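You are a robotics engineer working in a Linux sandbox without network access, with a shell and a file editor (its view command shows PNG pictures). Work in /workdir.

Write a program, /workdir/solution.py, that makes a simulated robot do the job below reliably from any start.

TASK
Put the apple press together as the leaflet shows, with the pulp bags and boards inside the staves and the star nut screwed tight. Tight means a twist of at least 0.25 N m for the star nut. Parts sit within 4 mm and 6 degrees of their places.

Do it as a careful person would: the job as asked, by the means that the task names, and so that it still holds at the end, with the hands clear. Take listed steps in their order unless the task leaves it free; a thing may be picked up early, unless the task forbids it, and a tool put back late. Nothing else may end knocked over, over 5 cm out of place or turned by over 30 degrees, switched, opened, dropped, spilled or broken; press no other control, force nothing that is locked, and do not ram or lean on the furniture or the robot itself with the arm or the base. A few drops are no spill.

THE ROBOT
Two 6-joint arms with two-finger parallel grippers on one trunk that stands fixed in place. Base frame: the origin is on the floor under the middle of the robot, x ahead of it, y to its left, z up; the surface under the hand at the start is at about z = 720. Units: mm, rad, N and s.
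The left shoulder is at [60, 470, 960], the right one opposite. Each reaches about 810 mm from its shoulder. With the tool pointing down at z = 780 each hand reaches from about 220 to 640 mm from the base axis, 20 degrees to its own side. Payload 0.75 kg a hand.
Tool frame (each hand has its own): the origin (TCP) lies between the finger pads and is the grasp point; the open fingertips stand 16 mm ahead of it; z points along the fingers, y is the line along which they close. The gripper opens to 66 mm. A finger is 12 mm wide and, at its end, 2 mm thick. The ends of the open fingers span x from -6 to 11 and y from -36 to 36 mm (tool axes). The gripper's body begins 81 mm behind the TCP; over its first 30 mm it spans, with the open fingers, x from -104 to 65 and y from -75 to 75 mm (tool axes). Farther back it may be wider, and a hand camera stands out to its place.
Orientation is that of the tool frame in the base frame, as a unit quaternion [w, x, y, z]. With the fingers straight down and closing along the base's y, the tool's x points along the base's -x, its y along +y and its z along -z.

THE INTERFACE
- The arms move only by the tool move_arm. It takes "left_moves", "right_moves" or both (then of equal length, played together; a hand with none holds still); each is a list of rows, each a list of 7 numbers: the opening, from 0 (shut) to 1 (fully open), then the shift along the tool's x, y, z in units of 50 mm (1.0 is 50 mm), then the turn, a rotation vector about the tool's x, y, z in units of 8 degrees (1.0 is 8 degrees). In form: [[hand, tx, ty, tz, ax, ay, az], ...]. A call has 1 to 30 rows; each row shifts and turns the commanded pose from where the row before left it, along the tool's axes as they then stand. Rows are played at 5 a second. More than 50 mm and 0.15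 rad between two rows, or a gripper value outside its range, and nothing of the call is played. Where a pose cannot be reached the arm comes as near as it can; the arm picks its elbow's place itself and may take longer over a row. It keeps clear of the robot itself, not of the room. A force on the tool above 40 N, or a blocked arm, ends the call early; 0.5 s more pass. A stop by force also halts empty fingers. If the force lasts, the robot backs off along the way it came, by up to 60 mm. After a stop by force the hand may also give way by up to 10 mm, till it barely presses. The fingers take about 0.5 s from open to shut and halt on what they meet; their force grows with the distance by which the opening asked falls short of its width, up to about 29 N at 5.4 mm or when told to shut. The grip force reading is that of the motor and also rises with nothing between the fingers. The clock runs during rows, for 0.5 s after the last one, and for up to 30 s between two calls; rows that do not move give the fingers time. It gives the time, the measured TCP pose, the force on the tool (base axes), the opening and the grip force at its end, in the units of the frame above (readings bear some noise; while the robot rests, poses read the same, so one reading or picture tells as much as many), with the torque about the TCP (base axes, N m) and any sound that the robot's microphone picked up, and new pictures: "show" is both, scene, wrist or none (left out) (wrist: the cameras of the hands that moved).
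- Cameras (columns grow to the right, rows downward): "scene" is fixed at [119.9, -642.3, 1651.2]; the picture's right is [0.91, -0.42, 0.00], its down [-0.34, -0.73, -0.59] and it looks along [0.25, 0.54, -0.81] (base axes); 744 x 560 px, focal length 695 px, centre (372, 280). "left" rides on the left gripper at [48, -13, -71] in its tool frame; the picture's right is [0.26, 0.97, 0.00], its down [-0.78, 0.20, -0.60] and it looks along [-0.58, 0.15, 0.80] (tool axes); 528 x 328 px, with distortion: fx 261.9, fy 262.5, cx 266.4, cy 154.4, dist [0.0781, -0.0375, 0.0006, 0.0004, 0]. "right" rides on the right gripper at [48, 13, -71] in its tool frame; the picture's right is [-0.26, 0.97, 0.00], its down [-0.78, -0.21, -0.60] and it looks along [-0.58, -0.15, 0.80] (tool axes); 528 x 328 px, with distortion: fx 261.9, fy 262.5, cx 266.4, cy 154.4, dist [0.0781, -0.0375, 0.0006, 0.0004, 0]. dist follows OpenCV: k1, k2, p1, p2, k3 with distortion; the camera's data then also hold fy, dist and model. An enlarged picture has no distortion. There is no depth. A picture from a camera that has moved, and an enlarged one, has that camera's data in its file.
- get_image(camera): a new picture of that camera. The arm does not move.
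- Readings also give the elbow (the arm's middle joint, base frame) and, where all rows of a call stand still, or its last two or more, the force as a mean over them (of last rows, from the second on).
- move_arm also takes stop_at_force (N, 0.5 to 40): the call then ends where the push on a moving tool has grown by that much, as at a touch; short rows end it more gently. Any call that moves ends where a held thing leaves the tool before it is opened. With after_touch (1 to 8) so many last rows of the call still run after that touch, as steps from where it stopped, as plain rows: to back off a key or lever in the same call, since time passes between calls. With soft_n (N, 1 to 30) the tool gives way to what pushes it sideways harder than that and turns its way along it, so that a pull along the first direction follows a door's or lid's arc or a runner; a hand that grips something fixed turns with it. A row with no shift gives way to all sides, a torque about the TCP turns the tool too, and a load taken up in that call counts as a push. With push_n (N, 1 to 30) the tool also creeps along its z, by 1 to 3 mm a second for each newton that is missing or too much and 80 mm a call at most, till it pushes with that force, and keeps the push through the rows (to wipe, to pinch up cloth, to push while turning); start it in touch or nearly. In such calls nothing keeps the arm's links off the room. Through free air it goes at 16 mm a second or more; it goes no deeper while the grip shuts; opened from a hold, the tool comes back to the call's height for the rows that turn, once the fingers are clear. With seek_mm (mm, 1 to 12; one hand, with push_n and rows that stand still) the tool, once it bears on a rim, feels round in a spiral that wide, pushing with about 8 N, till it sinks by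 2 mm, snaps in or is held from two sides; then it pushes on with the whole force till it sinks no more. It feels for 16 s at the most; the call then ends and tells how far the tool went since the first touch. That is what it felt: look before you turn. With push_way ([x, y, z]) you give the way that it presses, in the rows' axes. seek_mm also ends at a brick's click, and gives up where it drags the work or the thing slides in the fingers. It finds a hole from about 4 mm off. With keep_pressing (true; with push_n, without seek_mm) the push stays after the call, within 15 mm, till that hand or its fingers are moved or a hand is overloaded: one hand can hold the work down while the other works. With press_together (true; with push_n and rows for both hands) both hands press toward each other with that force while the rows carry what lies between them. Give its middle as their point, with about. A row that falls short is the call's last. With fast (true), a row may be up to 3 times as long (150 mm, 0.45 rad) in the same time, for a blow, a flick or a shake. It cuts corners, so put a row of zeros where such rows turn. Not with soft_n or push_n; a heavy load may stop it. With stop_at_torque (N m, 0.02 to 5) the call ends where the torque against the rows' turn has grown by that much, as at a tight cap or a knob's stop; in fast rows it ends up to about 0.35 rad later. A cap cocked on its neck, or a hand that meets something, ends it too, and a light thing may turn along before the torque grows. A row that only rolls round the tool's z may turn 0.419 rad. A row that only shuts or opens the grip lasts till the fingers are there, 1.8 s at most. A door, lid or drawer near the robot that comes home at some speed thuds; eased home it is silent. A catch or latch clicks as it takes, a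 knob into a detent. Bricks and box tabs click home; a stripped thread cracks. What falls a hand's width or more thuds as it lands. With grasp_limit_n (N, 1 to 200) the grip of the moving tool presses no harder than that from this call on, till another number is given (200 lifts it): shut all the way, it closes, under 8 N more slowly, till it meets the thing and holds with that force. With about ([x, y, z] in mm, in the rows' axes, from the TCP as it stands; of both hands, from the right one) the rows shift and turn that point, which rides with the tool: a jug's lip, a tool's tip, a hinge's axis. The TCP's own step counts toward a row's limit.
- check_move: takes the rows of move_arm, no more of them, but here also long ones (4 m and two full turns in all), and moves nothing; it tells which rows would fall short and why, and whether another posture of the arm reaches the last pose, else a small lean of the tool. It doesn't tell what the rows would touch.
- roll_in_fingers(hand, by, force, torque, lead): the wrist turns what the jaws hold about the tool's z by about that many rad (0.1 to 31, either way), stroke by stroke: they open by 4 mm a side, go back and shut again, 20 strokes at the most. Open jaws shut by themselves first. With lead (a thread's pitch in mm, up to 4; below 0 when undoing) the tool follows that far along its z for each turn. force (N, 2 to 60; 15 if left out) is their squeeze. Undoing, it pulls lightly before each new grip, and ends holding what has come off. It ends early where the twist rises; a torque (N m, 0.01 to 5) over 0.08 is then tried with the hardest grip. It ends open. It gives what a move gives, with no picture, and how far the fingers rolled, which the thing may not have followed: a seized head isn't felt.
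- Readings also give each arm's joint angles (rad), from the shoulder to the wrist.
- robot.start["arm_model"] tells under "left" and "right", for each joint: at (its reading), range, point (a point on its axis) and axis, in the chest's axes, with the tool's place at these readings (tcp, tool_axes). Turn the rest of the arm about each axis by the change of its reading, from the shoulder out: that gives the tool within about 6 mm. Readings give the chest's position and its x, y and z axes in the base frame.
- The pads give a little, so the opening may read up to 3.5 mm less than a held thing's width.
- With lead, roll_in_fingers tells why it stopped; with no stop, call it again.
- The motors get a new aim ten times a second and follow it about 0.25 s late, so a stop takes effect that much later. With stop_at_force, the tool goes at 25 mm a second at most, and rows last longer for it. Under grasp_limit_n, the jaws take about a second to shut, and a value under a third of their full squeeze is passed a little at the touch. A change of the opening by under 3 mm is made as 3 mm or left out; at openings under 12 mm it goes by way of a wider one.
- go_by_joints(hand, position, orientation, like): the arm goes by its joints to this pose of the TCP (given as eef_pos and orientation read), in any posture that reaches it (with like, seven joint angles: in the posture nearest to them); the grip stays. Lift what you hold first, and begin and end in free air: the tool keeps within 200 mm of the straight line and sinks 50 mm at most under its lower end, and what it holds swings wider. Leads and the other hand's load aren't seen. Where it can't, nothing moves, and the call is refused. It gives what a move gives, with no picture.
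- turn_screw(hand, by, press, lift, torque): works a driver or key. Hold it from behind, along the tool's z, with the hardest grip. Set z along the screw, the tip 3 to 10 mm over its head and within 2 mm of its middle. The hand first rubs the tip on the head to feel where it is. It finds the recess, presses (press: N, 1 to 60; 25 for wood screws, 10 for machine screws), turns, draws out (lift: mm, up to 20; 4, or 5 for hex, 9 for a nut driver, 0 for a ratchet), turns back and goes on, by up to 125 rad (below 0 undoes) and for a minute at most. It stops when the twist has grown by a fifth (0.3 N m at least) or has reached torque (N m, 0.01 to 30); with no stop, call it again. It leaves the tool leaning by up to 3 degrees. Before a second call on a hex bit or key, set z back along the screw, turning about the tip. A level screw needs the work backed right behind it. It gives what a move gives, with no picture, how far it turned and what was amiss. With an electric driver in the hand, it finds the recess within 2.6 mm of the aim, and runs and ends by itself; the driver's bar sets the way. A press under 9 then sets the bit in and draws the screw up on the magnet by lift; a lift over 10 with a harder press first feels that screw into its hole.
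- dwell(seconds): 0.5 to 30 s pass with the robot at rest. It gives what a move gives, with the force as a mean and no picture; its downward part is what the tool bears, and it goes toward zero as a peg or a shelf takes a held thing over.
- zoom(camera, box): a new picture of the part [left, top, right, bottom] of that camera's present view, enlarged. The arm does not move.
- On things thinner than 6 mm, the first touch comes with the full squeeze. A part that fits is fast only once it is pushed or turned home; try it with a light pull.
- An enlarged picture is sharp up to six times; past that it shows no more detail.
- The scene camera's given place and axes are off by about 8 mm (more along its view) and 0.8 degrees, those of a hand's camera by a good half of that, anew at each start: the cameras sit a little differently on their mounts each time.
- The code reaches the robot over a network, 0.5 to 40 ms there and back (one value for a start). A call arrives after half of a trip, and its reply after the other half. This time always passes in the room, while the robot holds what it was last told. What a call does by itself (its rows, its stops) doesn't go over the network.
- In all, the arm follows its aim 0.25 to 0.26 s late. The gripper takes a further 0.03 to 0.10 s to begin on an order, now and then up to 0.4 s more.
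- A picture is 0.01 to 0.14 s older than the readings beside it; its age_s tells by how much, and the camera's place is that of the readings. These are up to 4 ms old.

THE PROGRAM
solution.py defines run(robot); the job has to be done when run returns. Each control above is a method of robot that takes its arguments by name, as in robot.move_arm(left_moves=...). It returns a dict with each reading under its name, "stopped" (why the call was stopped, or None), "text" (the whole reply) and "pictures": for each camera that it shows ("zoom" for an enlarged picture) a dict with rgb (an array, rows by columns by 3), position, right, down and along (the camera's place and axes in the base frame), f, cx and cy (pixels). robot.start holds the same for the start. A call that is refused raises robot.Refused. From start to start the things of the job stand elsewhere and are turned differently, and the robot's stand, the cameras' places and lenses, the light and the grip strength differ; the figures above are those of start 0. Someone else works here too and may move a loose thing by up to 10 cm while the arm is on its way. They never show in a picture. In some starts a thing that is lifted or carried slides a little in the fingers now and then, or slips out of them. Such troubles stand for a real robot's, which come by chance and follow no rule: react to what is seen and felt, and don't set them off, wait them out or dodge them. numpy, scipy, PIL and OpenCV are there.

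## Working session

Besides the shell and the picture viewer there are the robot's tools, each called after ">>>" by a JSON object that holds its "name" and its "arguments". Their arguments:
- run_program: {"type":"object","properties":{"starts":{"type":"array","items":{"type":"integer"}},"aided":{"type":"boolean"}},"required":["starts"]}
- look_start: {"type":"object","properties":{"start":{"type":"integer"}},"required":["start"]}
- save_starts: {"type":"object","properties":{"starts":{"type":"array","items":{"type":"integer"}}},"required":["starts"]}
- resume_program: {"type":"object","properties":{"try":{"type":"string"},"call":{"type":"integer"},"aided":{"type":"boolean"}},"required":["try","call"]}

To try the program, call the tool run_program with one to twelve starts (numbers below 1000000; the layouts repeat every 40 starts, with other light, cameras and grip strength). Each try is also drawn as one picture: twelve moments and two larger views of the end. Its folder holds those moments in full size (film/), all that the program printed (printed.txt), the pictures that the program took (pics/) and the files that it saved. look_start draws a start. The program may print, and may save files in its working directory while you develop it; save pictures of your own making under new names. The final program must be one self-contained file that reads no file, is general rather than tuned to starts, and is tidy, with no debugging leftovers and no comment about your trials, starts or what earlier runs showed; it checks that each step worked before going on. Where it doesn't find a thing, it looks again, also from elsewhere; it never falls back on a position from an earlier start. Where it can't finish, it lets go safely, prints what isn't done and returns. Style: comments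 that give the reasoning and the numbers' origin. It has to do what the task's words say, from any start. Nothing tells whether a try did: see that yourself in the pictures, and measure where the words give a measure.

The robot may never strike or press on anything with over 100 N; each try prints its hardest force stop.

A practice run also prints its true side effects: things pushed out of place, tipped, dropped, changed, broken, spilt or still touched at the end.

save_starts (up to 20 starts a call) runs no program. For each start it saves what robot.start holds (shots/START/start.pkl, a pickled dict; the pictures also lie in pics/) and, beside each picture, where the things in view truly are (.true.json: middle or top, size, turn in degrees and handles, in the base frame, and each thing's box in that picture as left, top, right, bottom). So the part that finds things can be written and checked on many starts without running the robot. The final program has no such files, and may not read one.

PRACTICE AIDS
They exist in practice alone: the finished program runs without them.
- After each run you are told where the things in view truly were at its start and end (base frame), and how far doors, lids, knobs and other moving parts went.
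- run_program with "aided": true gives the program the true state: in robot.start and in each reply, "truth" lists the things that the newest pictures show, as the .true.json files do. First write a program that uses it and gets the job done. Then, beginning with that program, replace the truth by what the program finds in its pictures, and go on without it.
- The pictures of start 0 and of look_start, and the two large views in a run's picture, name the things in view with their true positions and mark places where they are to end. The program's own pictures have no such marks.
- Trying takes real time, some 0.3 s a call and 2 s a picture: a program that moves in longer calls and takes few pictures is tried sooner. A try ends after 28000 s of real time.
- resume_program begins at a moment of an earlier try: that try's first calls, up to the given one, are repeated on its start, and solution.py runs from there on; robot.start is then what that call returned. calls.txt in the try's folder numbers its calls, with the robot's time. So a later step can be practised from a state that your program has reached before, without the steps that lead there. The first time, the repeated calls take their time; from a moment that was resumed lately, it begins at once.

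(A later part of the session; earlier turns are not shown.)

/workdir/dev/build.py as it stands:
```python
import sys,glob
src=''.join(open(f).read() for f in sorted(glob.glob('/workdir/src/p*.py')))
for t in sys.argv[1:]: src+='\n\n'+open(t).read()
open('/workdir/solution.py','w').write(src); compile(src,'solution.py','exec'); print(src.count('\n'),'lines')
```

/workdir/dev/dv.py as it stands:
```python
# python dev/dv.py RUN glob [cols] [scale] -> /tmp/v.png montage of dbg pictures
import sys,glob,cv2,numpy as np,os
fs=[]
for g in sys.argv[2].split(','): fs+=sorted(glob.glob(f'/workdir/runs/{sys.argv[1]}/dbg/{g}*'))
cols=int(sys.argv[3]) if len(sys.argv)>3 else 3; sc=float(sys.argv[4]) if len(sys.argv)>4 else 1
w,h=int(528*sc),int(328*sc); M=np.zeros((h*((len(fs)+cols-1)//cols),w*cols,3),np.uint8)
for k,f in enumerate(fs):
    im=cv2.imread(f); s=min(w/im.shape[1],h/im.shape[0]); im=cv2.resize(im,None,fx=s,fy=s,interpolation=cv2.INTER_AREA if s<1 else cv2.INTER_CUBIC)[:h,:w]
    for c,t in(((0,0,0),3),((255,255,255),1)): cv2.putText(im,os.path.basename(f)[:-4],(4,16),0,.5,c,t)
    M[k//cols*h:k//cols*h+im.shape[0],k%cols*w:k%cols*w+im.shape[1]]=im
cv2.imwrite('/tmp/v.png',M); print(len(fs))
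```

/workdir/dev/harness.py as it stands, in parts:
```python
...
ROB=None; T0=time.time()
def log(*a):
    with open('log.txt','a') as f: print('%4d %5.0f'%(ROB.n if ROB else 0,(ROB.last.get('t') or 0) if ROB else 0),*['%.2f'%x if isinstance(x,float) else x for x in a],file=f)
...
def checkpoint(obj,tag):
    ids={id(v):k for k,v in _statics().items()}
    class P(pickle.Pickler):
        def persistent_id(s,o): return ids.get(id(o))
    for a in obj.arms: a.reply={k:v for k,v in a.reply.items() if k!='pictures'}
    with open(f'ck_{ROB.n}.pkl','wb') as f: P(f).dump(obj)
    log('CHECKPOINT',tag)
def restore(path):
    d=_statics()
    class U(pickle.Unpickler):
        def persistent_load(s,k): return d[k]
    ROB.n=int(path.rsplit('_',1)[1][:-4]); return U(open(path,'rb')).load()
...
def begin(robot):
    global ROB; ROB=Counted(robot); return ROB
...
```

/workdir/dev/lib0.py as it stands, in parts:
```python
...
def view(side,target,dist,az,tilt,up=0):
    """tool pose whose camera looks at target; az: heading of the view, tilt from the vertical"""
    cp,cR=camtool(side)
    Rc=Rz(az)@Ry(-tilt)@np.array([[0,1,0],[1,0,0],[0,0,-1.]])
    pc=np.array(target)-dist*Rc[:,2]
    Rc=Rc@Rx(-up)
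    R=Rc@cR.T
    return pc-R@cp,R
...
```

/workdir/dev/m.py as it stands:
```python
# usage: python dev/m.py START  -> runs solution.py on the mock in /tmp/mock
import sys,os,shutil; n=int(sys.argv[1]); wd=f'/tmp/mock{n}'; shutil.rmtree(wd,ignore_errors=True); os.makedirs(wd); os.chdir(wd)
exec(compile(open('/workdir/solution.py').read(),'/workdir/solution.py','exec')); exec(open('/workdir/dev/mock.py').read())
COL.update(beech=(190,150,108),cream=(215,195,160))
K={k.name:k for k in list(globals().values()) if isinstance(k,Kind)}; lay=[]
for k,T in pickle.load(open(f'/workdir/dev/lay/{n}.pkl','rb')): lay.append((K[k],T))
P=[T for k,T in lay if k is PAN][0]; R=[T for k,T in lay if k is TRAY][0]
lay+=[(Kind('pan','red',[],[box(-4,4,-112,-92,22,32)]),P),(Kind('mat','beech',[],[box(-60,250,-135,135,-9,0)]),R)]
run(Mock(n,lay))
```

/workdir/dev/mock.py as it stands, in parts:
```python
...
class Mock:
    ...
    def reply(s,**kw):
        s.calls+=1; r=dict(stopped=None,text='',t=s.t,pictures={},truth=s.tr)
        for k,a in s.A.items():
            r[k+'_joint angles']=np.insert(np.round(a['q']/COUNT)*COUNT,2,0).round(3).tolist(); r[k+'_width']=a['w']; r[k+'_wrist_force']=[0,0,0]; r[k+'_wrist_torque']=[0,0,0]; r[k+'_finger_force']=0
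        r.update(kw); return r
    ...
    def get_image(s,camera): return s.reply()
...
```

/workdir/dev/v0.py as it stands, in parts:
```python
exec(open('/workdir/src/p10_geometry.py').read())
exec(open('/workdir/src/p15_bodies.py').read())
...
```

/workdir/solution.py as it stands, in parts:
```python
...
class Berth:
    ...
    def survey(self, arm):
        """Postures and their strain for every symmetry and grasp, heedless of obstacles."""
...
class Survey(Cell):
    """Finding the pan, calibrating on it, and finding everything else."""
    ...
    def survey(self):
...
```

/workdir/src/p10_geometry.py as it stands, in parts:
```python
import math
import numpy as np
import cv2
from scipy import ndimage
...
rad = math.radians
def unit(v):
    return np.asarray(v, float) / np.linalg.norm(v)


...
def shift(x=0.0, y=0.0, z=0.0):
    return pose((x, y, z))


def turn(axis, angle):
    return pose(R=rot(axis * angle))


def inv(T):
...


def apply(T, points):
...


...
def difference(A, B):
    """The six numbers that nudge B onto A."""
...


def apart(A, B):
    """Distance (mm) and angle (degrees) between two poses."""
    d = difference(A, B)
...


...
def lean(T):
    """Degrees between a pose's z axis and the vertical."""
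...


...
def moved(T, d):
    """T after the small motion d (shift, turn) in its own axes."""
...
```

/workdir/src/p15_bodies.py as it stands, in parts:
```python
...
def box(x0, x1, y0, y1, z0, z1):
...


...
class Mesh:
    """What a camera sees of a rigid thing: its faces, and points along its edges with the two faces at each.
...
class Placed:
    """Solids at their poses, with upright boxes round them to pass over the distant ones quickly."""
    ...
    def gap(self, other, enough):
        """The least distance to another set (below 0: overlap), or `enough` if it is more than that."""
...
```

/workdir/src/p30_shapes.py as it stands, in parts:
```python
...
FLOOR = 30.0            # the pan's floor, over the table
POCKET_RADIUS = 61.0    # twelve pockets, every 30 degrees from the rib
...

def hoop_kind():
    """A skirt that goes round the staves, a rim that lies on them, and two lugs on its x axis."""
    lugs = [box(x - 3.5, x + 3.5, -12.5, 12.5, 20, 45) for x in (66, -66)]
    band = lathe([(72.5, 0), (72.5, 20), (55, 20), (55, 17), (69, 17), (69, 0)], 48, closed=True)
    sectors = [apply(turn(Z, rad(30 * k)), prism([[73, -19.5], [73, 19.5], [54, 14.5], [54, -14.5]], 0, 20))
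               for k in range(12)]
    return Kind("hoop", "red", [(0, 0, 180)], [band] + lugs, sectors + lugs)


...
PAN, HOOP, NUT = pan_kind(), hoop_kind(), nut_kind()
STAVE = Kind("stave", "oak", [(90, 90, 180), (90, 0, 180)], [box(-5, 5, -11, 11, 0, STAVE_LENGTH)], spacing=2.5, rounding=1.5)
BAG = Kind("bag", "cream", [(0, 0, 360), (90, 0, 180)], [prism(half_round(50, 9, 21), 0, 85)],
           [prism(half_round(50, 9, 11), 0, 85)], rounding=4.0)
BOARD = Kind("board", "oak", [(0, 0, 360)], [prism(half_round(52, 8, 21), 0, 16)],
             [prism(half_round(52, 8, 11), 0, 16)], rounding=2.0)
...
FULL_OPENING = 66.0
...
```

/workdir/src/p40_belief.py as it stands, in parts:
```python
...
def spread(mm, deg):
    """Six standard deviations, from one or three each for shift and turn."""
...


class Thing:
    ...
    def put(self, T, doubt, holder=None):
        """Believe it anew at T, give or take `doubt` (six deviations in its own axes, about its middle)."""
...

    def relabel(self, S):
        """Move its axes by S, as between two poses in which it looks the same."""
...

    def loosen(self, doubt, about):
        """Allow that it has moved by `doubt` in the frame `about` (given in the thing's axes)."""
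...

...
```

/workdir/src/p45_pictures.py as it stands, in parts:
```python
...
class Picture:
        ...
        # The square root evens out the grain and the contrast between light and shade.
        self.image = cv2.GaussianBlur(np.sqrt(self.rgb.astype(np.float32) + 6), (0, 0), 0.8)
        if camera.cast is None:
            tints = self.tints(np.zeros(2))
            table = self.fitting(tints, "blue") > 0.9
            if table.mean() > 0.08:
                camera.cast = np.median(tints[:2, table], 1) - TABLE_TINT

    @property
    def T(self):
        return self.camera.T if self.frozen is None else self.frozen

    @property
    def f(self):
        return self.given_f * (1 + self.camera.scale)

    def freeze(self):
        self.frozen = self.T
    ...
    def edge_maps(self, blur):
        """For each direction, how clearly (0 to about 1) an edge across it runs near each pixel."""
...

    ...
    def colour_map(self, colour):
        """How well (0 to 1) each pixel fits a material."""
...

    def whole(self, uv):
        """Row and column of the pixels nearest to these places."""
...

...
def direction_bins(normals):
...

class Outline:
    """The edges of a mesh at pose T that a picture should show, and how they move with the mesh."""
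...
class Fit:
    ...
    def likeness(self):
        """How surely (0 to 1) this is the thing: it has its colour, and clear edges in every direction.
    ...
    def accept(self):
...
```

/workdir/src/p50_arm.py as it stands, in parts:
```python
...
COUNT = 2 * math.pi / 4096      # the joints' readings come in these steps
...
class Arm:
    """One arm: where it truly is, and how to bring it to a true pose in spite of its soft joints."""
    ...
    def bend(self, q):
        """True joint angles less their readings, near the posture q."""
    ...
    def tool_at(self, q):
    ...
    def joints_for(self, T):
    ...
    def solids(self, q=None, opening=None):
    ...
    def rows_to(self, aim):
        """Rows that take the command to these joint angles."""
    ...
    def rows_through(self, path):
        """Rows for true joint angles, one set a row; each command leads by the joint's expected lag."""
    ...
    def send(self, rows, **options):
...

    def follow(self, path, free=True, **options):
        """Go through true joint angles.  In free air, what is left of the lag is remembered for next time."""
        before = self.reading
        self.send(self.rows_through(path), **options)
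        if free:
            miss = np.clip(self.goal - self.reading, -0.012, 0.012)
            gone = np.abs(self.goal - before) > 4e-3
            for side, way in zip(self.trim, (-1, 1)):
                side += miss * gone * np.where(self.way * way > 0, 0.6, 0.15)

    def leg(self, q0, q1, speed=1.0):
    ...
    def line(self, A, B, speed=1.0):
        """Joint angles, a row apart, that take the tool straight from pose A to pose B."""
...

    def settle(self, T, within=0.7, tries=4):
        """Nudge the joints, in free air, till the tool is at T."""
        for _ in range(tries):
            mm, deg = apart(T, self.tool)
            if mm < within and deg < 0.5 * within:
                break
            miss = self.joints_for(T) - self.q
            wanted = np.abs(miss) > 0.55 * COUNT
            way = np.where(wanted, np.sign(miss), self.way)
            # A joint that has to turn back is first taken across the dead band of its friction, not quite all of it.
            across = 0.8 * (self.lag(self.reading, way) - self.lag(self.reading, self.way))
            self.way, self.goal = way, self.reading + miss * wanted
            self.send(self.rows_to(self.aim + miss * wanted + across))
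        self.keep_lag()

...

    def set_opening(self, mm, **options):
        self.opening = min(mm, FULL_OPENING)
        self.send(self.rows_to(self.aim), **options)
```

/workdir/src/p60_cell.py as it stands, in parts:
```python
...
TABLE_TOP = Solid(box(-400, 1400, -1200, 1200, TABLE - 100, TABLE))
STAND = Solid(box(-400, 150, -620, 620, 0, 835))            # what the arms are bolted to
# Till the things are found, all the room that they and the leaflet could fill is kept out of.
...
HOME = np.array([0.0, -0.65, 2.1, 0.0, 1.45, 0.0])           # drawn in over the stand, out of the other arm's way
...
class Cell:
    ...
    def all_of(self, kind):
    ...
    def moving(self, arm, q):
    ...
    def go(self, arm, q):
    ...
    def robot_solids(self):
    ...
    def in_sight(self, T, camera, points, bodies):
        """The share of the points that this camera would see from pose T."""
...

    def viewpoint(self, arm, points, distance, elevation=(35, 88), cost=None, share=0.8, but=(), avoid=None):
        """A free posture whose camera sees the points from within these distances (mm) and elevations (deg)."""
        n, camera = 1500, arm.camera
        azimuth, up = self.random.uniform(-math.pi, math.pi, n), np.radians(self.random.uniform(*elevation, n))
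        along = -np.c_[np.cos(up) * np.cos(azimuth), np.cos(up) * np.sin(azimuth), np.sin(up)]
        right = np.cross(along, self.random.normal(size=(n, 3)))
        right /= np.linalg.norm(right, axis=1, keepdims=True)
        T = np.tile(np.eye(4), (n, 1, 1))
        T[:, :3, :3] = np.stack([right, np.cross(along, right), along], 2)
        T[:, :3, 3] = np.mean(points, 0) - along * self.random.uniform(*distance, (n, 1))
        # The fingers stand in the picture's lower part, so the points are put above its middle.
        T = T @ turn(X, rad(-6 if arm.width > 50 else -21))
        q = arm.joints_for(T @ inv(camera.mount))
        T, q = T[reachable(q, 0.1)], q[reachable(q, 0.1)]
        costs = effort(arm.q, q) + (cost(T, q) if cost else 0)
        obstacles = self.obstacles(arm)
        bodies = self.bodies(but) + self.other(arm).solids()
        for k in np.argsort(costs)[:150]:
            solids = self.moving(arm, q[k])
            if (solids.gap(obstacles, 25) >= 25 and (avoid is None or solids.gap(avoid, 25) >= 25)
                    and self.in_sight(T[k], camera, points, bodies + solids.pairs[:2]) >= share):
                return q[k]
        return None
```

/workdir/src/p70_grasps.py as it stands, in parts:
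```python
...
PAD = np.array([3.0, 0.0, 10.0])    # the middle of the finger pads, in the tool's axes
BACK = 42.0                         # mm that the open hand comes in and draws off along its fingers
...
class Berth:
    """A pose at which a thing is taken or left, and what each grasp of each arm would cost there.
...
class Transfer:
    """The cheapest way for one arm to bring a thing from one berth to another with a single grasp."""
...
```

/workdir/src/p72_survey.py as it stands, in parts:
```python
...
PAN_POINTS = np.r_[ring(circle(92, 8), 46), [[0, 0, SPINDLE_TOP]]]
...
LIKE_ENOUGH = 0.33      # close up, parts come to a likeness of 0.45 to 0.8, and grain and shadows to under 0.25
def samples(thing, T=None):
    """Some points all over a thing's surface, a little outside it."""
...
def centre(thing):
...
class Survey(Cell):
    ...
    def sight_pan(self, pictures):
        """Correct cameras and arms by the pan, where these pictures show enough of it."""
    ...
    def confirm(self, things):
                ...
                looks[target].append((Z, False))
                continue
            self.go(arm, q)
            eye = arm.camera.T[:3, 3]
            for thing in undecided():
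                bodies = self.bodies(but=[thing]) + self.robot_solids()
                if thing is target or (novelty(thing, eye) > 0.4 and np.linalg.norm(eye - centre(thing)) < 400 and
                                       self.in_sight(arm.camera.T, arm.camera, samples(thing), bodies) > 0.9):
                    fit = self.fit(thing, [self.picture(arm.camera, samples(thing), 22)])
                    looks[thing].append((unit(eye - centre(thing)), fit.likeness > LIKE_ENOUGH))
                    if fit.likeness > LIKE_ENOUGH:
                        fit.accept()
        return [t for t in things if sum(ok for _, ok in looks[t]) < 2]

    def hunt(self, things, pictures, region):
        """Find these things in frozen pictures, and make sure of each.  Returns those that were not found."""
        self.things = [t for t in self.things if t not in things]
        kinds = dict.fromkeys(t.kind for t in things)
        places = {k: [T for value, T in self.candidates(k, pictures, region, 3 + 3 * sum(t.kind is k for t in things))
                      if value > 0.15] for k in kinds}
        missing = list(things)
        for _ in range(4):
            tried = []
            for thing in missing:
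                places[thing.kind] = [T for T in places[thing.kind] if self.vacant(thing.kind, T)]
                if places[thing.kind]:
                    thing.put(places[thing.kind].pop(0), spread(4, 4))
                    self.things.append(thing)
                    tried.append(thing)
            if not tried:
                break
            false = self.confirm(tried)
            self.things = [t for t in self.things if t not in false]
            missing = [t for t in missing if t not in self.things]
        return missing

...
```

View /tmp/v.png

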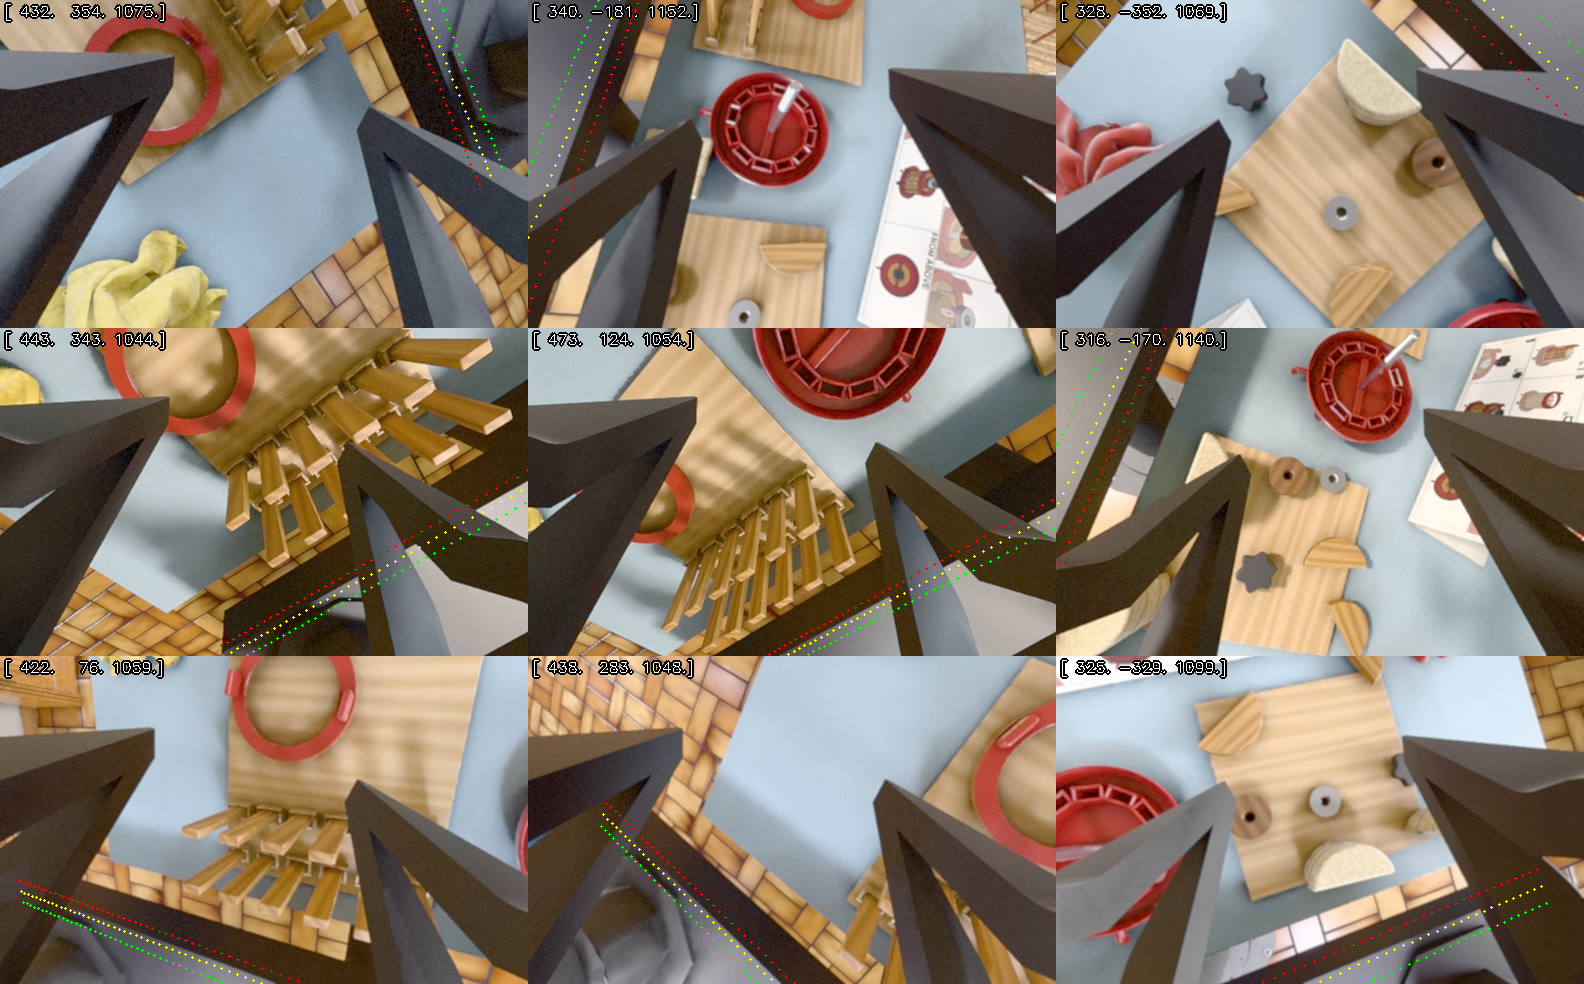

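```bash
cd /workdir; python - <<'E'
s=open('src/p60_cell.py').read()
s=s.replace("box(-400, 150, -620, 620, 0, 835)","box(-400, 170, -620, 620, 0, 835)")
s=s.replace("bodies = self.bodies(but) + self.other(arm).solids()\n","bodies = self.bodies(but) + self.other(arm).solids() + [(STAND, np.eye(4))]\n")
open('src/p60_cell.py','w').write(s)
s=open('src/p30_shapes.py').read()
s=s.replace('''def hoop_kind():
    """A skirt that goes round the staves, a rim that lies on them, and two lugs on its x axis."""
    lugs = [box(x - 3.5, x + 3.5, -12.5, 12.5, 20, 45) for x in (66, -66)]
''','''LUGS = [box(x - 3.5, x + 3.5, -12.5, 12.5, 20, 45) for x in (66, -66)]


def hoop_kind():
    """A skirt that goes round the staves, a rim that lies on them, and two lugs on its x axis."""
''').replace("[band] + lugs, sectors + lugs)","[band] + LUGS, sectors + LUGS)")
open('src/p30_shapes.py','w').write(s)
s=open('src/p72_survey.py').read()
s=s.replace('''                    fit = self.fit(thing, [self.picture(arm.camera, samples(thing), 22)])
                    looks[thing].append((unit(eye - centre(thing)), fit.likeness > LIKE_ENOUGH))
                    if fit.likeness > LIKE_ENOUGH:
                        fit.accept()
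''','''                    pictures = [self.picture(arm.camera, samples(thing), 22)]
                    fit = self.fit(thing, pictures)
                    if thing.kind is HOOP and fit.likeness > LIKE_ENOUGH:
                        self.find_lugs(thing, fit)
                        fit = self.fit(thing, pictures)
                    looks[thing].append((unit(eye - centre(thing)), fit.likeness > LIKE_ENOUGH))
                    if fit.likeness > LIKE_ENOUGH:
                        fit.accept()
''')
s=s.replace('''    def hunt(self''','''    def find_lugs(self, hoop, fit):
        """The band fits equally well at any turn and outweighs the lugs, so they are sought by themselves."""
        lugs, turns = Mesh(*LUGS), np.radians(np.arange(-90, 90, 2.0))
        support = np.zeros(len(turns))
        for picture, d in zip(fit.pictures, fit.delta.reshape(-1, 7)):
            for k, angle in enumerate(turns):
                o = Outline(picture, lugs, moved(fit.start, d) @ turn(Z, angle), picture.robot_solids)
                edges = picture.edge_maps(2)[(direction_bins(o.normals), *picture.whole(o.uv))]
                red = picture.colour_map("red")[picture.whole(o.within)]
                support[k] += o.weights @ (edges + 0.3 * red) / (o.weights.sum() + 10)
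        best = turns[np.argmax(support + 0.02 * (turns == 0))]
        if abs(best) > rad(3):
            hoop.relabel(turn(Z, best))
            hoop.loosen(spread(0, (0, 0, 2)), np.eye(4))

    def hunt(self''')
open('src/p72_survey.py','w').write(s)
s=open('src/p50_arm.py').read()
a=s.index('    def settle(self'); b=s.index('    def set_opening')
s=s[:a]+'''    def glide(self, *poses, speed=0.5, **options):
        """Take the tool straight through these poses."""
        poses = [self.tool_at(self.goal + self.bend(self.goal))] + list(poses)
        self.follow([q for A, B in zip(poses, poses[1:]) for q in self.line(A, B, speed)], **options)

    def home_in(self, T, onward):
        """Come to T once more in free air, each joint going the way that it will go on towards the pose `onward`.

        Friction leaves a joint the same amount behind each time that it comes from the same side, so what
        it was short by last time (in `trim`) can be allowed for.
        """
        q = self.joints_for(T)
        ahead = self.joints_for(onward) - q
        back = np.where(ahead < 0, 1, -1) * np.maximum(np.abs(ahead) * 8 / apart(T, onward)[0], 5e-3)
        self.follow([q + back, q + back, q + 0.55 * back, q + 0.2 * back, q, q], gain=0.9)

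'''+s[b:]
s=s.replace('''    def follow(self, path, free=True, **options):
        """Go through true joint angles.  In free air, what is left of the lag is remembered for next time."""
        before = self.reading
        self.send(self.rows_through(path), **options)
        if free:
            miss = np.clip(self.goal - self.reading, -0.012, 0.012)
            gone = np.abs(self.goal - before) > 4e-3
            for side, way in zip(self.trim, (-1, 1)):
                side += miss * gone * np.where(self.way * way > 0, 0.6, 0.15)
''','''    def follow(self, path, gain=0.5, **options):
        """Go through true joint angles.  That share (`gain`) of the lag left over is allowed for from then on."""
        gone = np.ptp([self.goal + self.bend(self.goal)] + list(path), axis=0) > 4e-3
        self.send(self.rows_through(path), **options)
        miss = np.clip(self.goal - self.reading, -0.012, 0.012) * gone
        for side, way in zip(self.trim, (-1, 1)):
            side += gain * miss * np.where(self.way * way > 0, 1, 0.3)
''')
open('src/p50_arm.py','w').write(s)
E
cat > src/p75_hands.py <<'E'


# ---------------------------------------------------------------- handling

class Lost(Exception):
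    """The thing is not where it was thought to be, on the table or in the hand."""


class Hands(Survey):
    """Taking things up and putting them down, under the eyes of all three cameras."""

    def __init__(self, robot):
        super().__init__(robot)
        self.sighted = {}       # each camera's pose when it was last corrected by the pan

    def sees(self, camera, thing):
        return self.in_sight(camera.T, camera, samples(thing), self.bodies(but=[thing]) + self.robot_solids())

    def look(self, thing, cameras=None, border=14.0):
        """Fit a thing in new pictures from those cameras that have it in sight; believe it if it is plain."""
        cameras = cameras or [self.scene] + [a.camera for a in self.arms]
        pictures = []
        for camera in cameras:
            if self.sees(camera, thing) > 0.25:
                if camera not in self.sighted or apart(camera.T, self.sighted[camera])[0] > 10:
                    if self.sees(camera, self.pan) > 0.2 and self.sight_pan(
                            [self.picture(camera, apply(self.pan.T, PAN_POINTS))]):
                        self.sighted[camera] = camera.T
                pictures.append(self.picture(camera, samples(thing), border))
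        if not pictures:
            return False
        fit = self.fit(thing, pictures)
        if fit.likeness > 0.28:
            fit.accept()
        return fit.likeness > 0.28

    def watch(self, arm, points, postures, but=()):
        """Have the other hand's camera on these points, well clear of this arm in all these postures."""
        other = self.other(arm)
        avoid = Placed([s for q in postures for s in self.moving(arm, q).pairs])
        bodies = self.bodies(but) + arm.solids(postures[0])
        if (np.linalg.norm(other.camera.T[:3, 3] - points.mean(0)) < 430
                and self.moving(other, other.q).gap(avoid, 40) >= 40
                and self.in_sight(other.camera.T, other.camera, points, bodies + other.solids()[:2]) > 0.6):
            return
        for share, far in ((0.8, 360), (0.6, 450), (0.4, 600)):
            q = self.viewpoint(other, points, (220, far), (8, 55), None, share, but, avoid, arm.solids(postures[0]))
            if q is not None:
                return self.go(other, q)
        self.go(other, HOME)

    def bring(self, arm, tool, onward, point, within, tries=4):
        """Home in till a point that rides with the tool is so near its place.  tool() gives the pose wanted."""
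        for _ in range(tries):
            T = tool()
            miss = apply(arm.tool, point) - apply(T, point)
            if np.linalg.norm(miss * [1, 1, 0.4]) < within:
                break
            arm.home_in(T, onward @ T)
        return miss

    def take(self, thing, transfer):
        arm, berth = transfer.arm, transfer.source
        opening = min(transfer.width + 2 * berth.room, FULL_OPENING)
        q = arm.joints_for(thing.T @ transfer.grasp @ shift(z=-BACK))
        if self.moving(arm, q).gap(Placed(self.other(arm).solids()), 50) < 50:
            self.go(self.other(arm), HOME)
        # Wide open, the fingers leave the hand's camera its view.
        self.go(arm, q)
        before = thing.T
        thing.loosen(spread((1.5, 1.5, 0.3), (0.3, 0.3, 1)), shift(*thing.kind.mesh.middle))
        if not self.look(thing, [arm.camera]):
            raise Lost()
        arm.opening = opening
        tool = thing.T @ transfer.grasp
        arm.glide(tool @ shift(z=-BACK + 1), tool)
        ahead = tool @ shift(z=10) @ inv(tool)
        self.bring(arm, lambda: tool, ahead, PAD, 1.3, 3)
        arm.set_opening(0)
        arm.send(arm.rows_to(arm.aim) * 2)
        self.hold(arm, thing)
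        arm.glide(*[w @ arm.tool for w in berth.way], speed=0.35)

    def hold(self, arm, thing):
        """The pads centre the thing and turn it square to them; along them it may be anywhere near."""
        arm.load = thing
        thing.put(thing.T, spread(0, 0), arm)
        thing.loosen(spread((2, 1.2, 2), (1.5, 3, 1.5)), inv(thing.local) @ shift(*PAD))

    def release(self, arm, opening):
        thing = arm.load
        thing.put(thing.T, spread(1.5, 1.5))
        arm.load = None
        arm.set_opening(opening)
        arm.glide(arm.tool @ shift(z=-BACK), gain=0)
        arm.opening = FULL_OPENING
E
python - <<'E'
s=open('/workdir/src/p60_cell.py').read()
s=s.replace("share=0.8, but=(), avoid=None):","share=0.8, but=(), avoid=None,\n                  screens=None):")
s=s.replace("self.other(arm).solids() + [(STAND, np.eye(4))]\n","(screens or self.other(arm).solids()) + [(STAND, np.eye(4))]\n")
s=s.replace("solids.gap(avoid, 25) >= 25","solids.gap(avoid, 45) >= 45")
open('/workdir/src/p60_cell.py','w').write(s)
E
cat > dev/t_e1.py <<'E'
def vec(arm,k): return np.array(arm.reply[arm.name+'_'+k])
_home=Arm.home_in
def _loghome(s,T,onward):
    d0=difference(s.tool,T); _home(s,T,onward); d=difference(s.tool,T); log('  home_in',s.name,'before',d0[:3],'after',d[:3],np.degrees(d[3:]),'counts',(s.reading-s.goal)/COUNT)
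Arm.home_in=_loghome
_so=Arm.set_opening
def _logso(s,mm,**k): _so(s,mm,**k); log('  opening',mm,'->',s.width,'grip',vec(s,'finger_force'),'force',vec(s,'wrist_force'))
Arm.set_opening=_logso
def rel(c,th,goal):
    d=difference(th.T,goal); R=goal[:3,:3]; return 'off',R.T@d[:3],np.degrees(R.T@d[3:])
def truth_of(name,near):
    r=ROB.get_image(camera='scene'); T=[t for t in r.get('truth',[]) if name in t['name']]
    pn=[t for t in r.get('truth',[]) if 'pan' in t['name']]
    if not T or not pn: return None
    P=shift(*pn[0]['centre'][:2],720)@turn(Z,rad(pn[0]['yaw']))@shift(0,11); t=min(T,key=lambda t:np.linalg.norm(apply(inv(P),t['centre'])-near))
    return apply(inv(P),t['centre']),t['yaw']-pn[0]['yaw'],t['tilt']
def hover(c,th,tr,within=.7):
    arm=tr.arm; low,high=tr.target.way; goal=tr.goal
    c.watch(arm,np.r_[samples(th,low@goal),samples(th,high@goal)],[arm.joints_for(w@goal@tr.grasp) for w in (low,high,np.eye(4))],[th])
    c.take(th,tr); log('taken width',arm.width,'expected',tr.width)
    c.go(arm,arm.joints_for(high@goal@inv(th.local))); l0=th.local
    ok=c.look(th); d=difference(th.local,l0); log('high',ok,*rel(c,th,high@goal),'in hand vs plan',difference(th.local,inv(tr.grasp))[:3],np.degrees(difference(th.local,inv(tr.grasp))[3:]))
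    arm.glide(high@goal@inv(th.local),low@goal@inv(th.local)); log('low',*rel(c,th,low@goal))
    for k in range(2):
        c.bring(arm,lambda:low@goal@inv(th.local),shift(z=-10),th.local[:3,3],within); c.look(th); log('low',*rel(c,th,low@goal))
def simple(c,things,goal,way,room,rise=45):
    best=None
    for th in things:
        src=Berth(c,th,th.T,[(0,0,rise)],6); tg=Berth(c,th,goal,way,room)
        for a in c.arms:
            t=Transfer(a,src,tg)
            if best is None or t.cost<best.cost: best=t
    log('plan',best.source.thing.kind.name,best.arm.name,best.cost,'tilt',180-lean(best.grasp),best.grasp[:3,3]); return best.source.thing,best
def lower(c,th,tr,depth,speed=.15):
    arm=tr.arm; arm.glide(shift(z=-depth)@tr.goal@inv(th.local),speed=speed,gain=0); log('lowered',depth,*rel(c,th,tr.goal),'force',vec(arm,'wrist_force'),'w',arm.width)
def finish(c,th,tr):
    c.release(tr.arm,min(66,tr.width+2*tr.target.room)); ok=c.look(th); log('placed',ok,*rel(c,th,tr.goal),'truth',truth_of(th.kind.name,apply(inv(c.pan.T),centre(th)))); th.seated=True
def run(robot):
    r=begin(robot); c=restore('/workdir/runs/014_start0/ck_99.pkl'); c.__class__=Hands; c.sighted={}
    try:
        for kind,z,way in ((BAG,FLOOR,[(0,0,24),(0,25,45)]),(BOARD,115,[(0,0,6),(0,25,25)])):
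            for side in (0,180):
                F=c.pan.T@turn(Z,rad(side)); th,tr=simple(c,[t for t in c.all_of(kind) if not t.seated],F@shift(z=z),[F[:3,:3]@w for w in way],2.5)
                hover(c,th,tr); lower(c,th,tr,2); finish(c,th,tr); checkpoint(c,kind.name)
        for p in (4,5):
            th,tr=simple(c,[t for t in c.all_of(STAVE) if not t.seated],c.pan.T@turn(Z,rad(30*p))@shift(POCKET_RADIUS,0,FLOOR),[(0,0,23),(0,0,135)],3)
            hover(c,th,tr,.5); checkpoint(c,'hover'); lower(c,th,tr,-12); c.look(th); log(*rel(c,th,tr.goal)); lower(c,th,tr,2); finish(c,th,tr); checkpoint(c,'stave')
    except Exception: log(traceback.format_exc()); print('FAILED')
    print('calls',r.n,'real',round(time.time()-T0),'cpu',round(time.process_time()))
E
sed -e "s#c=restore('/workdir/runs/014_start0/ck_99.pkl'); c.__class__=Hands; c.sighted={}#c=Hands(r); [a.anchor() for a in c.arms]; c.survey()#" dev/t_e1.py > /tmp/t.py; python dev/build.py dev/harness.py /tmp/t.py; python dev/m.py 0; sed -n '/plan/,$p' /tmp/mock0/log.txt | cut -c1-190 | head -70
```

```text
1959 lines
calls 277 real 41 cpu 55
 131   170 plan bag right 1.13 tilt 16.00 [26.64 27.82 84.79]
 134   175   fit 75 bag r like 0.73 score 0.83 col 1.00 n 42 surp 2.0 moved [-0.11 -0.02 -0.94] [-0.01 -0.1   0.38]
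 136   177   opening 0 -> 34.50 grip 0 force [0 0 0]
 138   180 taken width 34.50 expected 37.65
 140   184   fit 76 pan l like 0.61 score 0.70 col 0.92 n 806 surp 0.8 moved [ 0.08 -0.05 -0.  ] [-0.    0.   -0.01]
 142   184   fit 77 pan r like 0.60 score 0.70 col 0.89 n 344 surp 1.8 moved [ 0.04  0.02 -0.  ] [0. 0. 0.]
 143   184   fit 78 bag lr like 0.58 score 0.71 col 1.00 n 178 surp 4.6 moved [ 3.55  4.03 -0.3 ] [ 0.02 -0.97 -0.09]
 143   184 high True off [-4.17  3.61 -0.66] [ 0.95  0.04 -0.1 ] in hand vs plan [3.85 3.03 1.62] [-0.91 -0.02 -0.23]
 144   186 low off [ 0.38 -0.5  -1.4 ] [-0.12 -0.11 -0.03]
 145   187   home_in right before [-0.33 -0.24 -1.4 ] after [0.23 0.23 0.86] [ 0.06 -0.1   0.05] counts [ 0.08 -0.69 -0.52 -0.13  0.01 -0.48]
 147   187   fit 79 bag lr like 0.60 score 0.72 col 0.99 n 175 surp 3.0 moved [-0.08  0.28  0.34] [-0.01  0.12 -0.  ]
 147   187 low off [-0.61  0.95  0.89] [ 0.04  0.1  -0.02]
 148   189   home_in right before [0.88 0.47 0.86] after [ 0.07 -0.1  -0.07] [ 0.02  0.03 -0.05] counts [-0.27  0.06  0.12  0.48 -0.06  0.1 ]
 150   189   fit 80 bag lr like 0.61 score 0.72 col 1.00 n 176 surp 1.8 moved [-0.08  0.09  0.23] [-0.02  0.09 -0.01]
 150   189 low off [-0.13  0.25  0.18] [-0.09  0.04 -0.07]
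 151   191 lowered 2 off [-0.14 -0.53 -2.7 ] [-0.05 -0.04 -0.  ] force [0 0 0] w 34.50
 152   192   opening 42.65 -> 42.65 grip 0 force [0 0 0]
 155   193   fit 81 pan r like 0.49 score 0.61 col 0.88 n 596 surp 1.7 moved [ 0.07  0.02 -0.  ] [0. 0. 0.]
 156   193   fit 82 bag lr like 0.62 score 0.72 col 1.00 n 154 surp 3.3 moved [-0.91 -1.19  1.06] [-0.49  0.64  0.36]
 157   193 placed True off [ 1.05 -1.44 -1.64] [-0.69 -0.53  0.35] truth (array([ 203., -125.,   51.]), 0.0, 0)
 157   193 CHECKPOINT bag
 157   193 plan bag right 1.27 tilt 16.00 [-26.64  27.82  84.79]
 160   201   fit 83 bag r like 0.78 score 0.85 col 1.00 n 42 surp 1.4 moved [-0.77 -0.1  -0.57] [ 0.04 -0.02 -0.2 ]
 162   203   opening 0 -> 34.75 grip 0 force [0 0 0]
 164   206 taken width 34.75 expected 37.65
 168   216   fit 84 bag lr like 0.45 score 0.62 col 0.87 n 147 surp 2.6 moved [ 2.72  2.79 -1.68] [ 0.91 -2.15 -0.31]
 168   216 high True off [ 2.32 -2.42 -3.31] [-2.04 -0.82 -0.37] in hand vs plan [2.2  2.46 2.42] [-2.13  0.92 -0.31]
 169   217 low off [-0.14 -0.03 -0.42] [0.03 0.05 0.02]
 171   217   fit 85 bag lr like 0.29 score 0.50 col 0.99 n 140 surp 2.0 moved [-0.03  0.3   0.57] [-0.08 -0.04  0.25]
 171   217 low off [-0.12  0.11 -0.11] [0.01 0.17 0.28]
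 173   217   fit 86 bag lr like 0.30 score 0.51 col 0.99 n 140 surp 1.0 moved [0.01 0.03 0.15] [-0.03 -0.03  0.1 ]
 173   217 low off [-0.19  0.15 -0.13] [-0.01  0.22  0.39]
 174   219 lowered 2 off [ 0.23  0.09 -2.29] [-0.01  0.01 -0.02] force [0 0 0] w 34.75
 175   220   opening 42.65 -> 42.65 grip 0 force [0 0 0]
 178   221   fit 87 pan r like 0.50 score 0.66 col 0.71 n 245 surp 0.6 moved [ 0.01 -0.01 -0.  ] [ 0.  0. -0.]
 179   221   fit 88 bag lr like 0.56 score 0.73 col 0.99 n 143 surp 3.7 moved [-4.05 -2.53 -0.18] [-1.48  3.03  0.67]
 180   221 placed False off [-2.29  4.15 -2.46] [3.02 1.48 0.66] truth (array([ 203., -125.,   51.]), 0.0, 0)
 180   221 CHECKPOINT bag
 180   221 plan board right 1.64 tilt 16.00 [26.64 28.39 17.79]
 182   224   fit 89 board r like 0.78 score 0.86 col 1.00 n 43 surp 1.0 moved [ 0.54  0.54 -0.8 ] [-0.11 -0.22  0.09]
 184   226   opening 0 -> 37.75 grip 0 force [0 0 0]
 186   229 taken width 37.75 expected 40.79
 189   231   fit 90 board lr like 0.69 score 0.80 col 1.00 n 135 surp 2.9 moved [ 1.06  0.59 -0.13] [ 0.2   0.19 -0.03]
 189   231 high False off [-1.99  0.52  0.73] [-0.13  0.37  0.09] in hand vs plan [0.76 1.08 0.04] [0.17 0.2  0.05]
 190   233 low off [ 0.19 -0.09 -1.1 ] [-0.05 -0.07  0.04]
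 192   233   fit 91 board lr like 0.69 score 0.80 col 1.00 n 131 surp 1.6 moved [ 0.03 -0.04  0.06] [ 0.06  0.05 -0.03]
 192   233 low off [-0.35  0.02 -0.56] [-0.04  0.09  0.  ]
 194   233   fit 92 board lr like 0.71 score 0.81 col 1.00 n 130 surp 1.2 moved [ 0.01 -0.05 -0.  ] [ 0.06  0.   -0.05]
 194   233 low off [-0.6   0.22 -0.31] [ 0.01  0.21 -0.08]
 195   234 lowered 2 off [-0.5  -0.51 -1.53] [0.   0.06 0.06] force [0 0 0] w 37.75
 196   235   opening 45.79 -> 45.79 grip 0 force [0 0 0]
 199   236   fit 93 board lr like 0.78 score 0.81 col 1.00 n 144 surp 1.4 moved [ 0.29 -0.1  -0.1 ] [-0.    0.02 -0.05]
 200   236 placed True off [-0.4  -0.23 -1.63] [-0.02  0.06  0.01] truth (array([203.,  68.,  17.]), 0.0, 0)
 200   236 CHECKPOINT board
 200   236 plan board right 1.67 tilt 24.00 [-17.33  29.17  19.36]
 203   243   fit 94 board r like 0.82 score 0.84 col 1.00 n 95 surp 1.3 moved [ 0.   -0.71 -0.67] [ 0.38  0.1  -0.17]
 205   245   opening 0 -> 39.25 grip 0 force [0 0 0]
 207   248 taken width 39.25 expected 42.35
 209   254   fit 95 pan l like 0.51 score 0.69 col 0.92 n 758 surp 1.5 moved [-0.02 -0.01 -0.  ] [ 0. -0.  0.]
 211   254   fit 96 board lr like 0.69 score 0.79 col 0.92 n 174 surp 4.2 moved [-0.77  1.52 -1.49] [0.3  1.21 0.28]
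 211   254 high False off [ 2.56  0.02 -1.09] [ 1.06 -0.4   0.31] in hand vs plan [-0.71  1.15  2.34] [-1.23 -0.32  0.19]
 212   256 low off [-0.01  0.26  0.01] [-0.02  0.05  0.07]
 214   256   fit 97 board lr like 0.72 score 0.82 col 0.99 n 155 surp 2.6 moved [-0.04 -0.03  0.21] [-0.22 -0.24 -0.17]
 214   256 low off [0.61 0.23 0.76] [-0.32  0.2  -0.07]
 215   258   home_in right before [-0.37  0.72  0.67] after [-0.36  0.15  0.1 ] [-0.03 -0.    0.06] counts [ 0.49 -0.23  0.12 -0.34  0.29  0.12]
 217   258   fit 98 board lr like 0.74 score 0.83 col 0.98 n 156 surp 1.8 moved [ 0.02 -0.03  0.12] [-0.1  -0.11 -0.08]
 217   258 low off [ 0.39 -0.03  0.56] [-0.17  0.07 -0.04]
 218   259 lowered 2 off [ 0.98  0.74 -2.12] [-0.01 -0.06  0.1 ] force [0 0 0] w 39.25
 219   260   opening 47.35 -> 47.35 grip 0 force [0 0 0]
 222   261   fit 99 board lr like 0.80 score 0.83 col 0.99 n 189 surp 1.3 moved [-0.12 -0.26  0.1 ] [0.07 0.37 0.1 ]
```

```bash
cd /workdir; python - <<'E'
s=open('src/p45_pictures.py').read()
s=s.replace("    @property\n    def likeness(self):","    @cached_property\n    def likeness(self):")
open('src/p45_pictures.py','w').write(s)
s=open('src/p10_geometry.py').read()
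if 'cached_property' not in s: s=s.replace("import math\n","import math\nfrom functools import cached_property\n",1)
open('src/p10_geometry.py','w').write(s)
E
python dev/build.py dev/harness.py dev/t_e1.py; ls runs/014_start*/ck*
```

```text
1960 lines
runs/014_start0/ck_99.pkl
runs/014_start1/ck_100.pkl
runs/014_start4/ck_95.pkl
runs/014_start7/ck_103.pkl
```

>>> {"name": "resume_program", "arguments": {"try": "014_start0", "call": 99, "aided": true}}

```text
start 0: the program ran to its end; ended at 250 s after 57 calls; force stops 0; side effects: none; picture: runs/015_start0/film.png
truly, at the start (base frame, mm): apple press pan middle [442.0, -40.0, 810.0], turned -90.0 degrees; oak stave middle [329.0, 339.0, 789.0], turned -88.0 degrees; oak stave middle [330.0, 295.0, 789.0], turned -88.0 degrees; oak stave middle [332.0, 251.0, 789.0], turned -88.0 degrees; oak stave middle [334.0, 207.0, 789.0], turned -88.0 degrees; oak stave middle [335.0, 163.0, 789.0], turned -88.0 degrees; oak stave middle [337.0, 119.0, 789.0], turned -88.0 degrees; oak stave middle [391.0, 341.0, 789.0], turned -88.0 degrees; oak stave middle [392.0, 297.0, 789.0], turned -88.0 degrees; oak stave middle [394.0, 253.0, 789.0], turned -88.0 degrees; oak stave middle [396.0, 209.0, 789.0], turned -88.0 degrees; oak stave middle [397.0, 165.0, 789.0], turned -88.0 degrees; oak stave middle [399.0, 121.0, 789.0], turned -88.0 degrees; basket hoop middle [513.0, 311.0, 751.0], turned 115.0 degrees; pulp bag middle [328.0, -243.0, 771.0], turned -90.0 degrees; half-round pressing board middle [521.0, -243.0, 737.0], turned -90.0 degrees
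truly, at the end (base frame, mm): apple press pan middle [442.0, -40.0, 810.0], turned -90.0 degrees; oak stave middle [329.0, 339.0, 789.0], turned -88.0 degrees; oak stave middle [330.0, 295.0, 789.0], turned -88.0 degrees; oak stave middle [332.0, 251.0, 789.0], turned -88.0 degrees; oak stave middle [334.0, 207.0, 789.0], turned -88.0 degrees; oak stave middle [335.0, 163.0, 789.0], turned -88.0 degrees; oak stave middle [337.0, 119.0, 789.0], turned -88.0 degrees; oak stave middle [391.0, 341.0, 789.0], turned -88.0 degrees; oak stave middle [392.0, 297.0, 789.0], turned -88.0 degrees; oak stave middle [394.0, 253.0, 789.0], turned -88.0 degrees; oak stave middle [396.0, 209.0, 789.0], turned -88.0 degrees; oak stave middle [397.0, 165.0, 789.0], turned -88.0 degrees; oak stave middle [399.0, 121.0, 789.0], turned -88.0 degrees; basket hoop middle [513.0, 311.0, 751.0], turned 115.0 degrees; pulp bag middle [481.0, -40.0, 792.0], turned -90.0 degrees; half-round pressing board middle [521.0, -243.0, 737.0], turned -90.0 degrees
FAILED
calls 156 real 175 cpu 3
```

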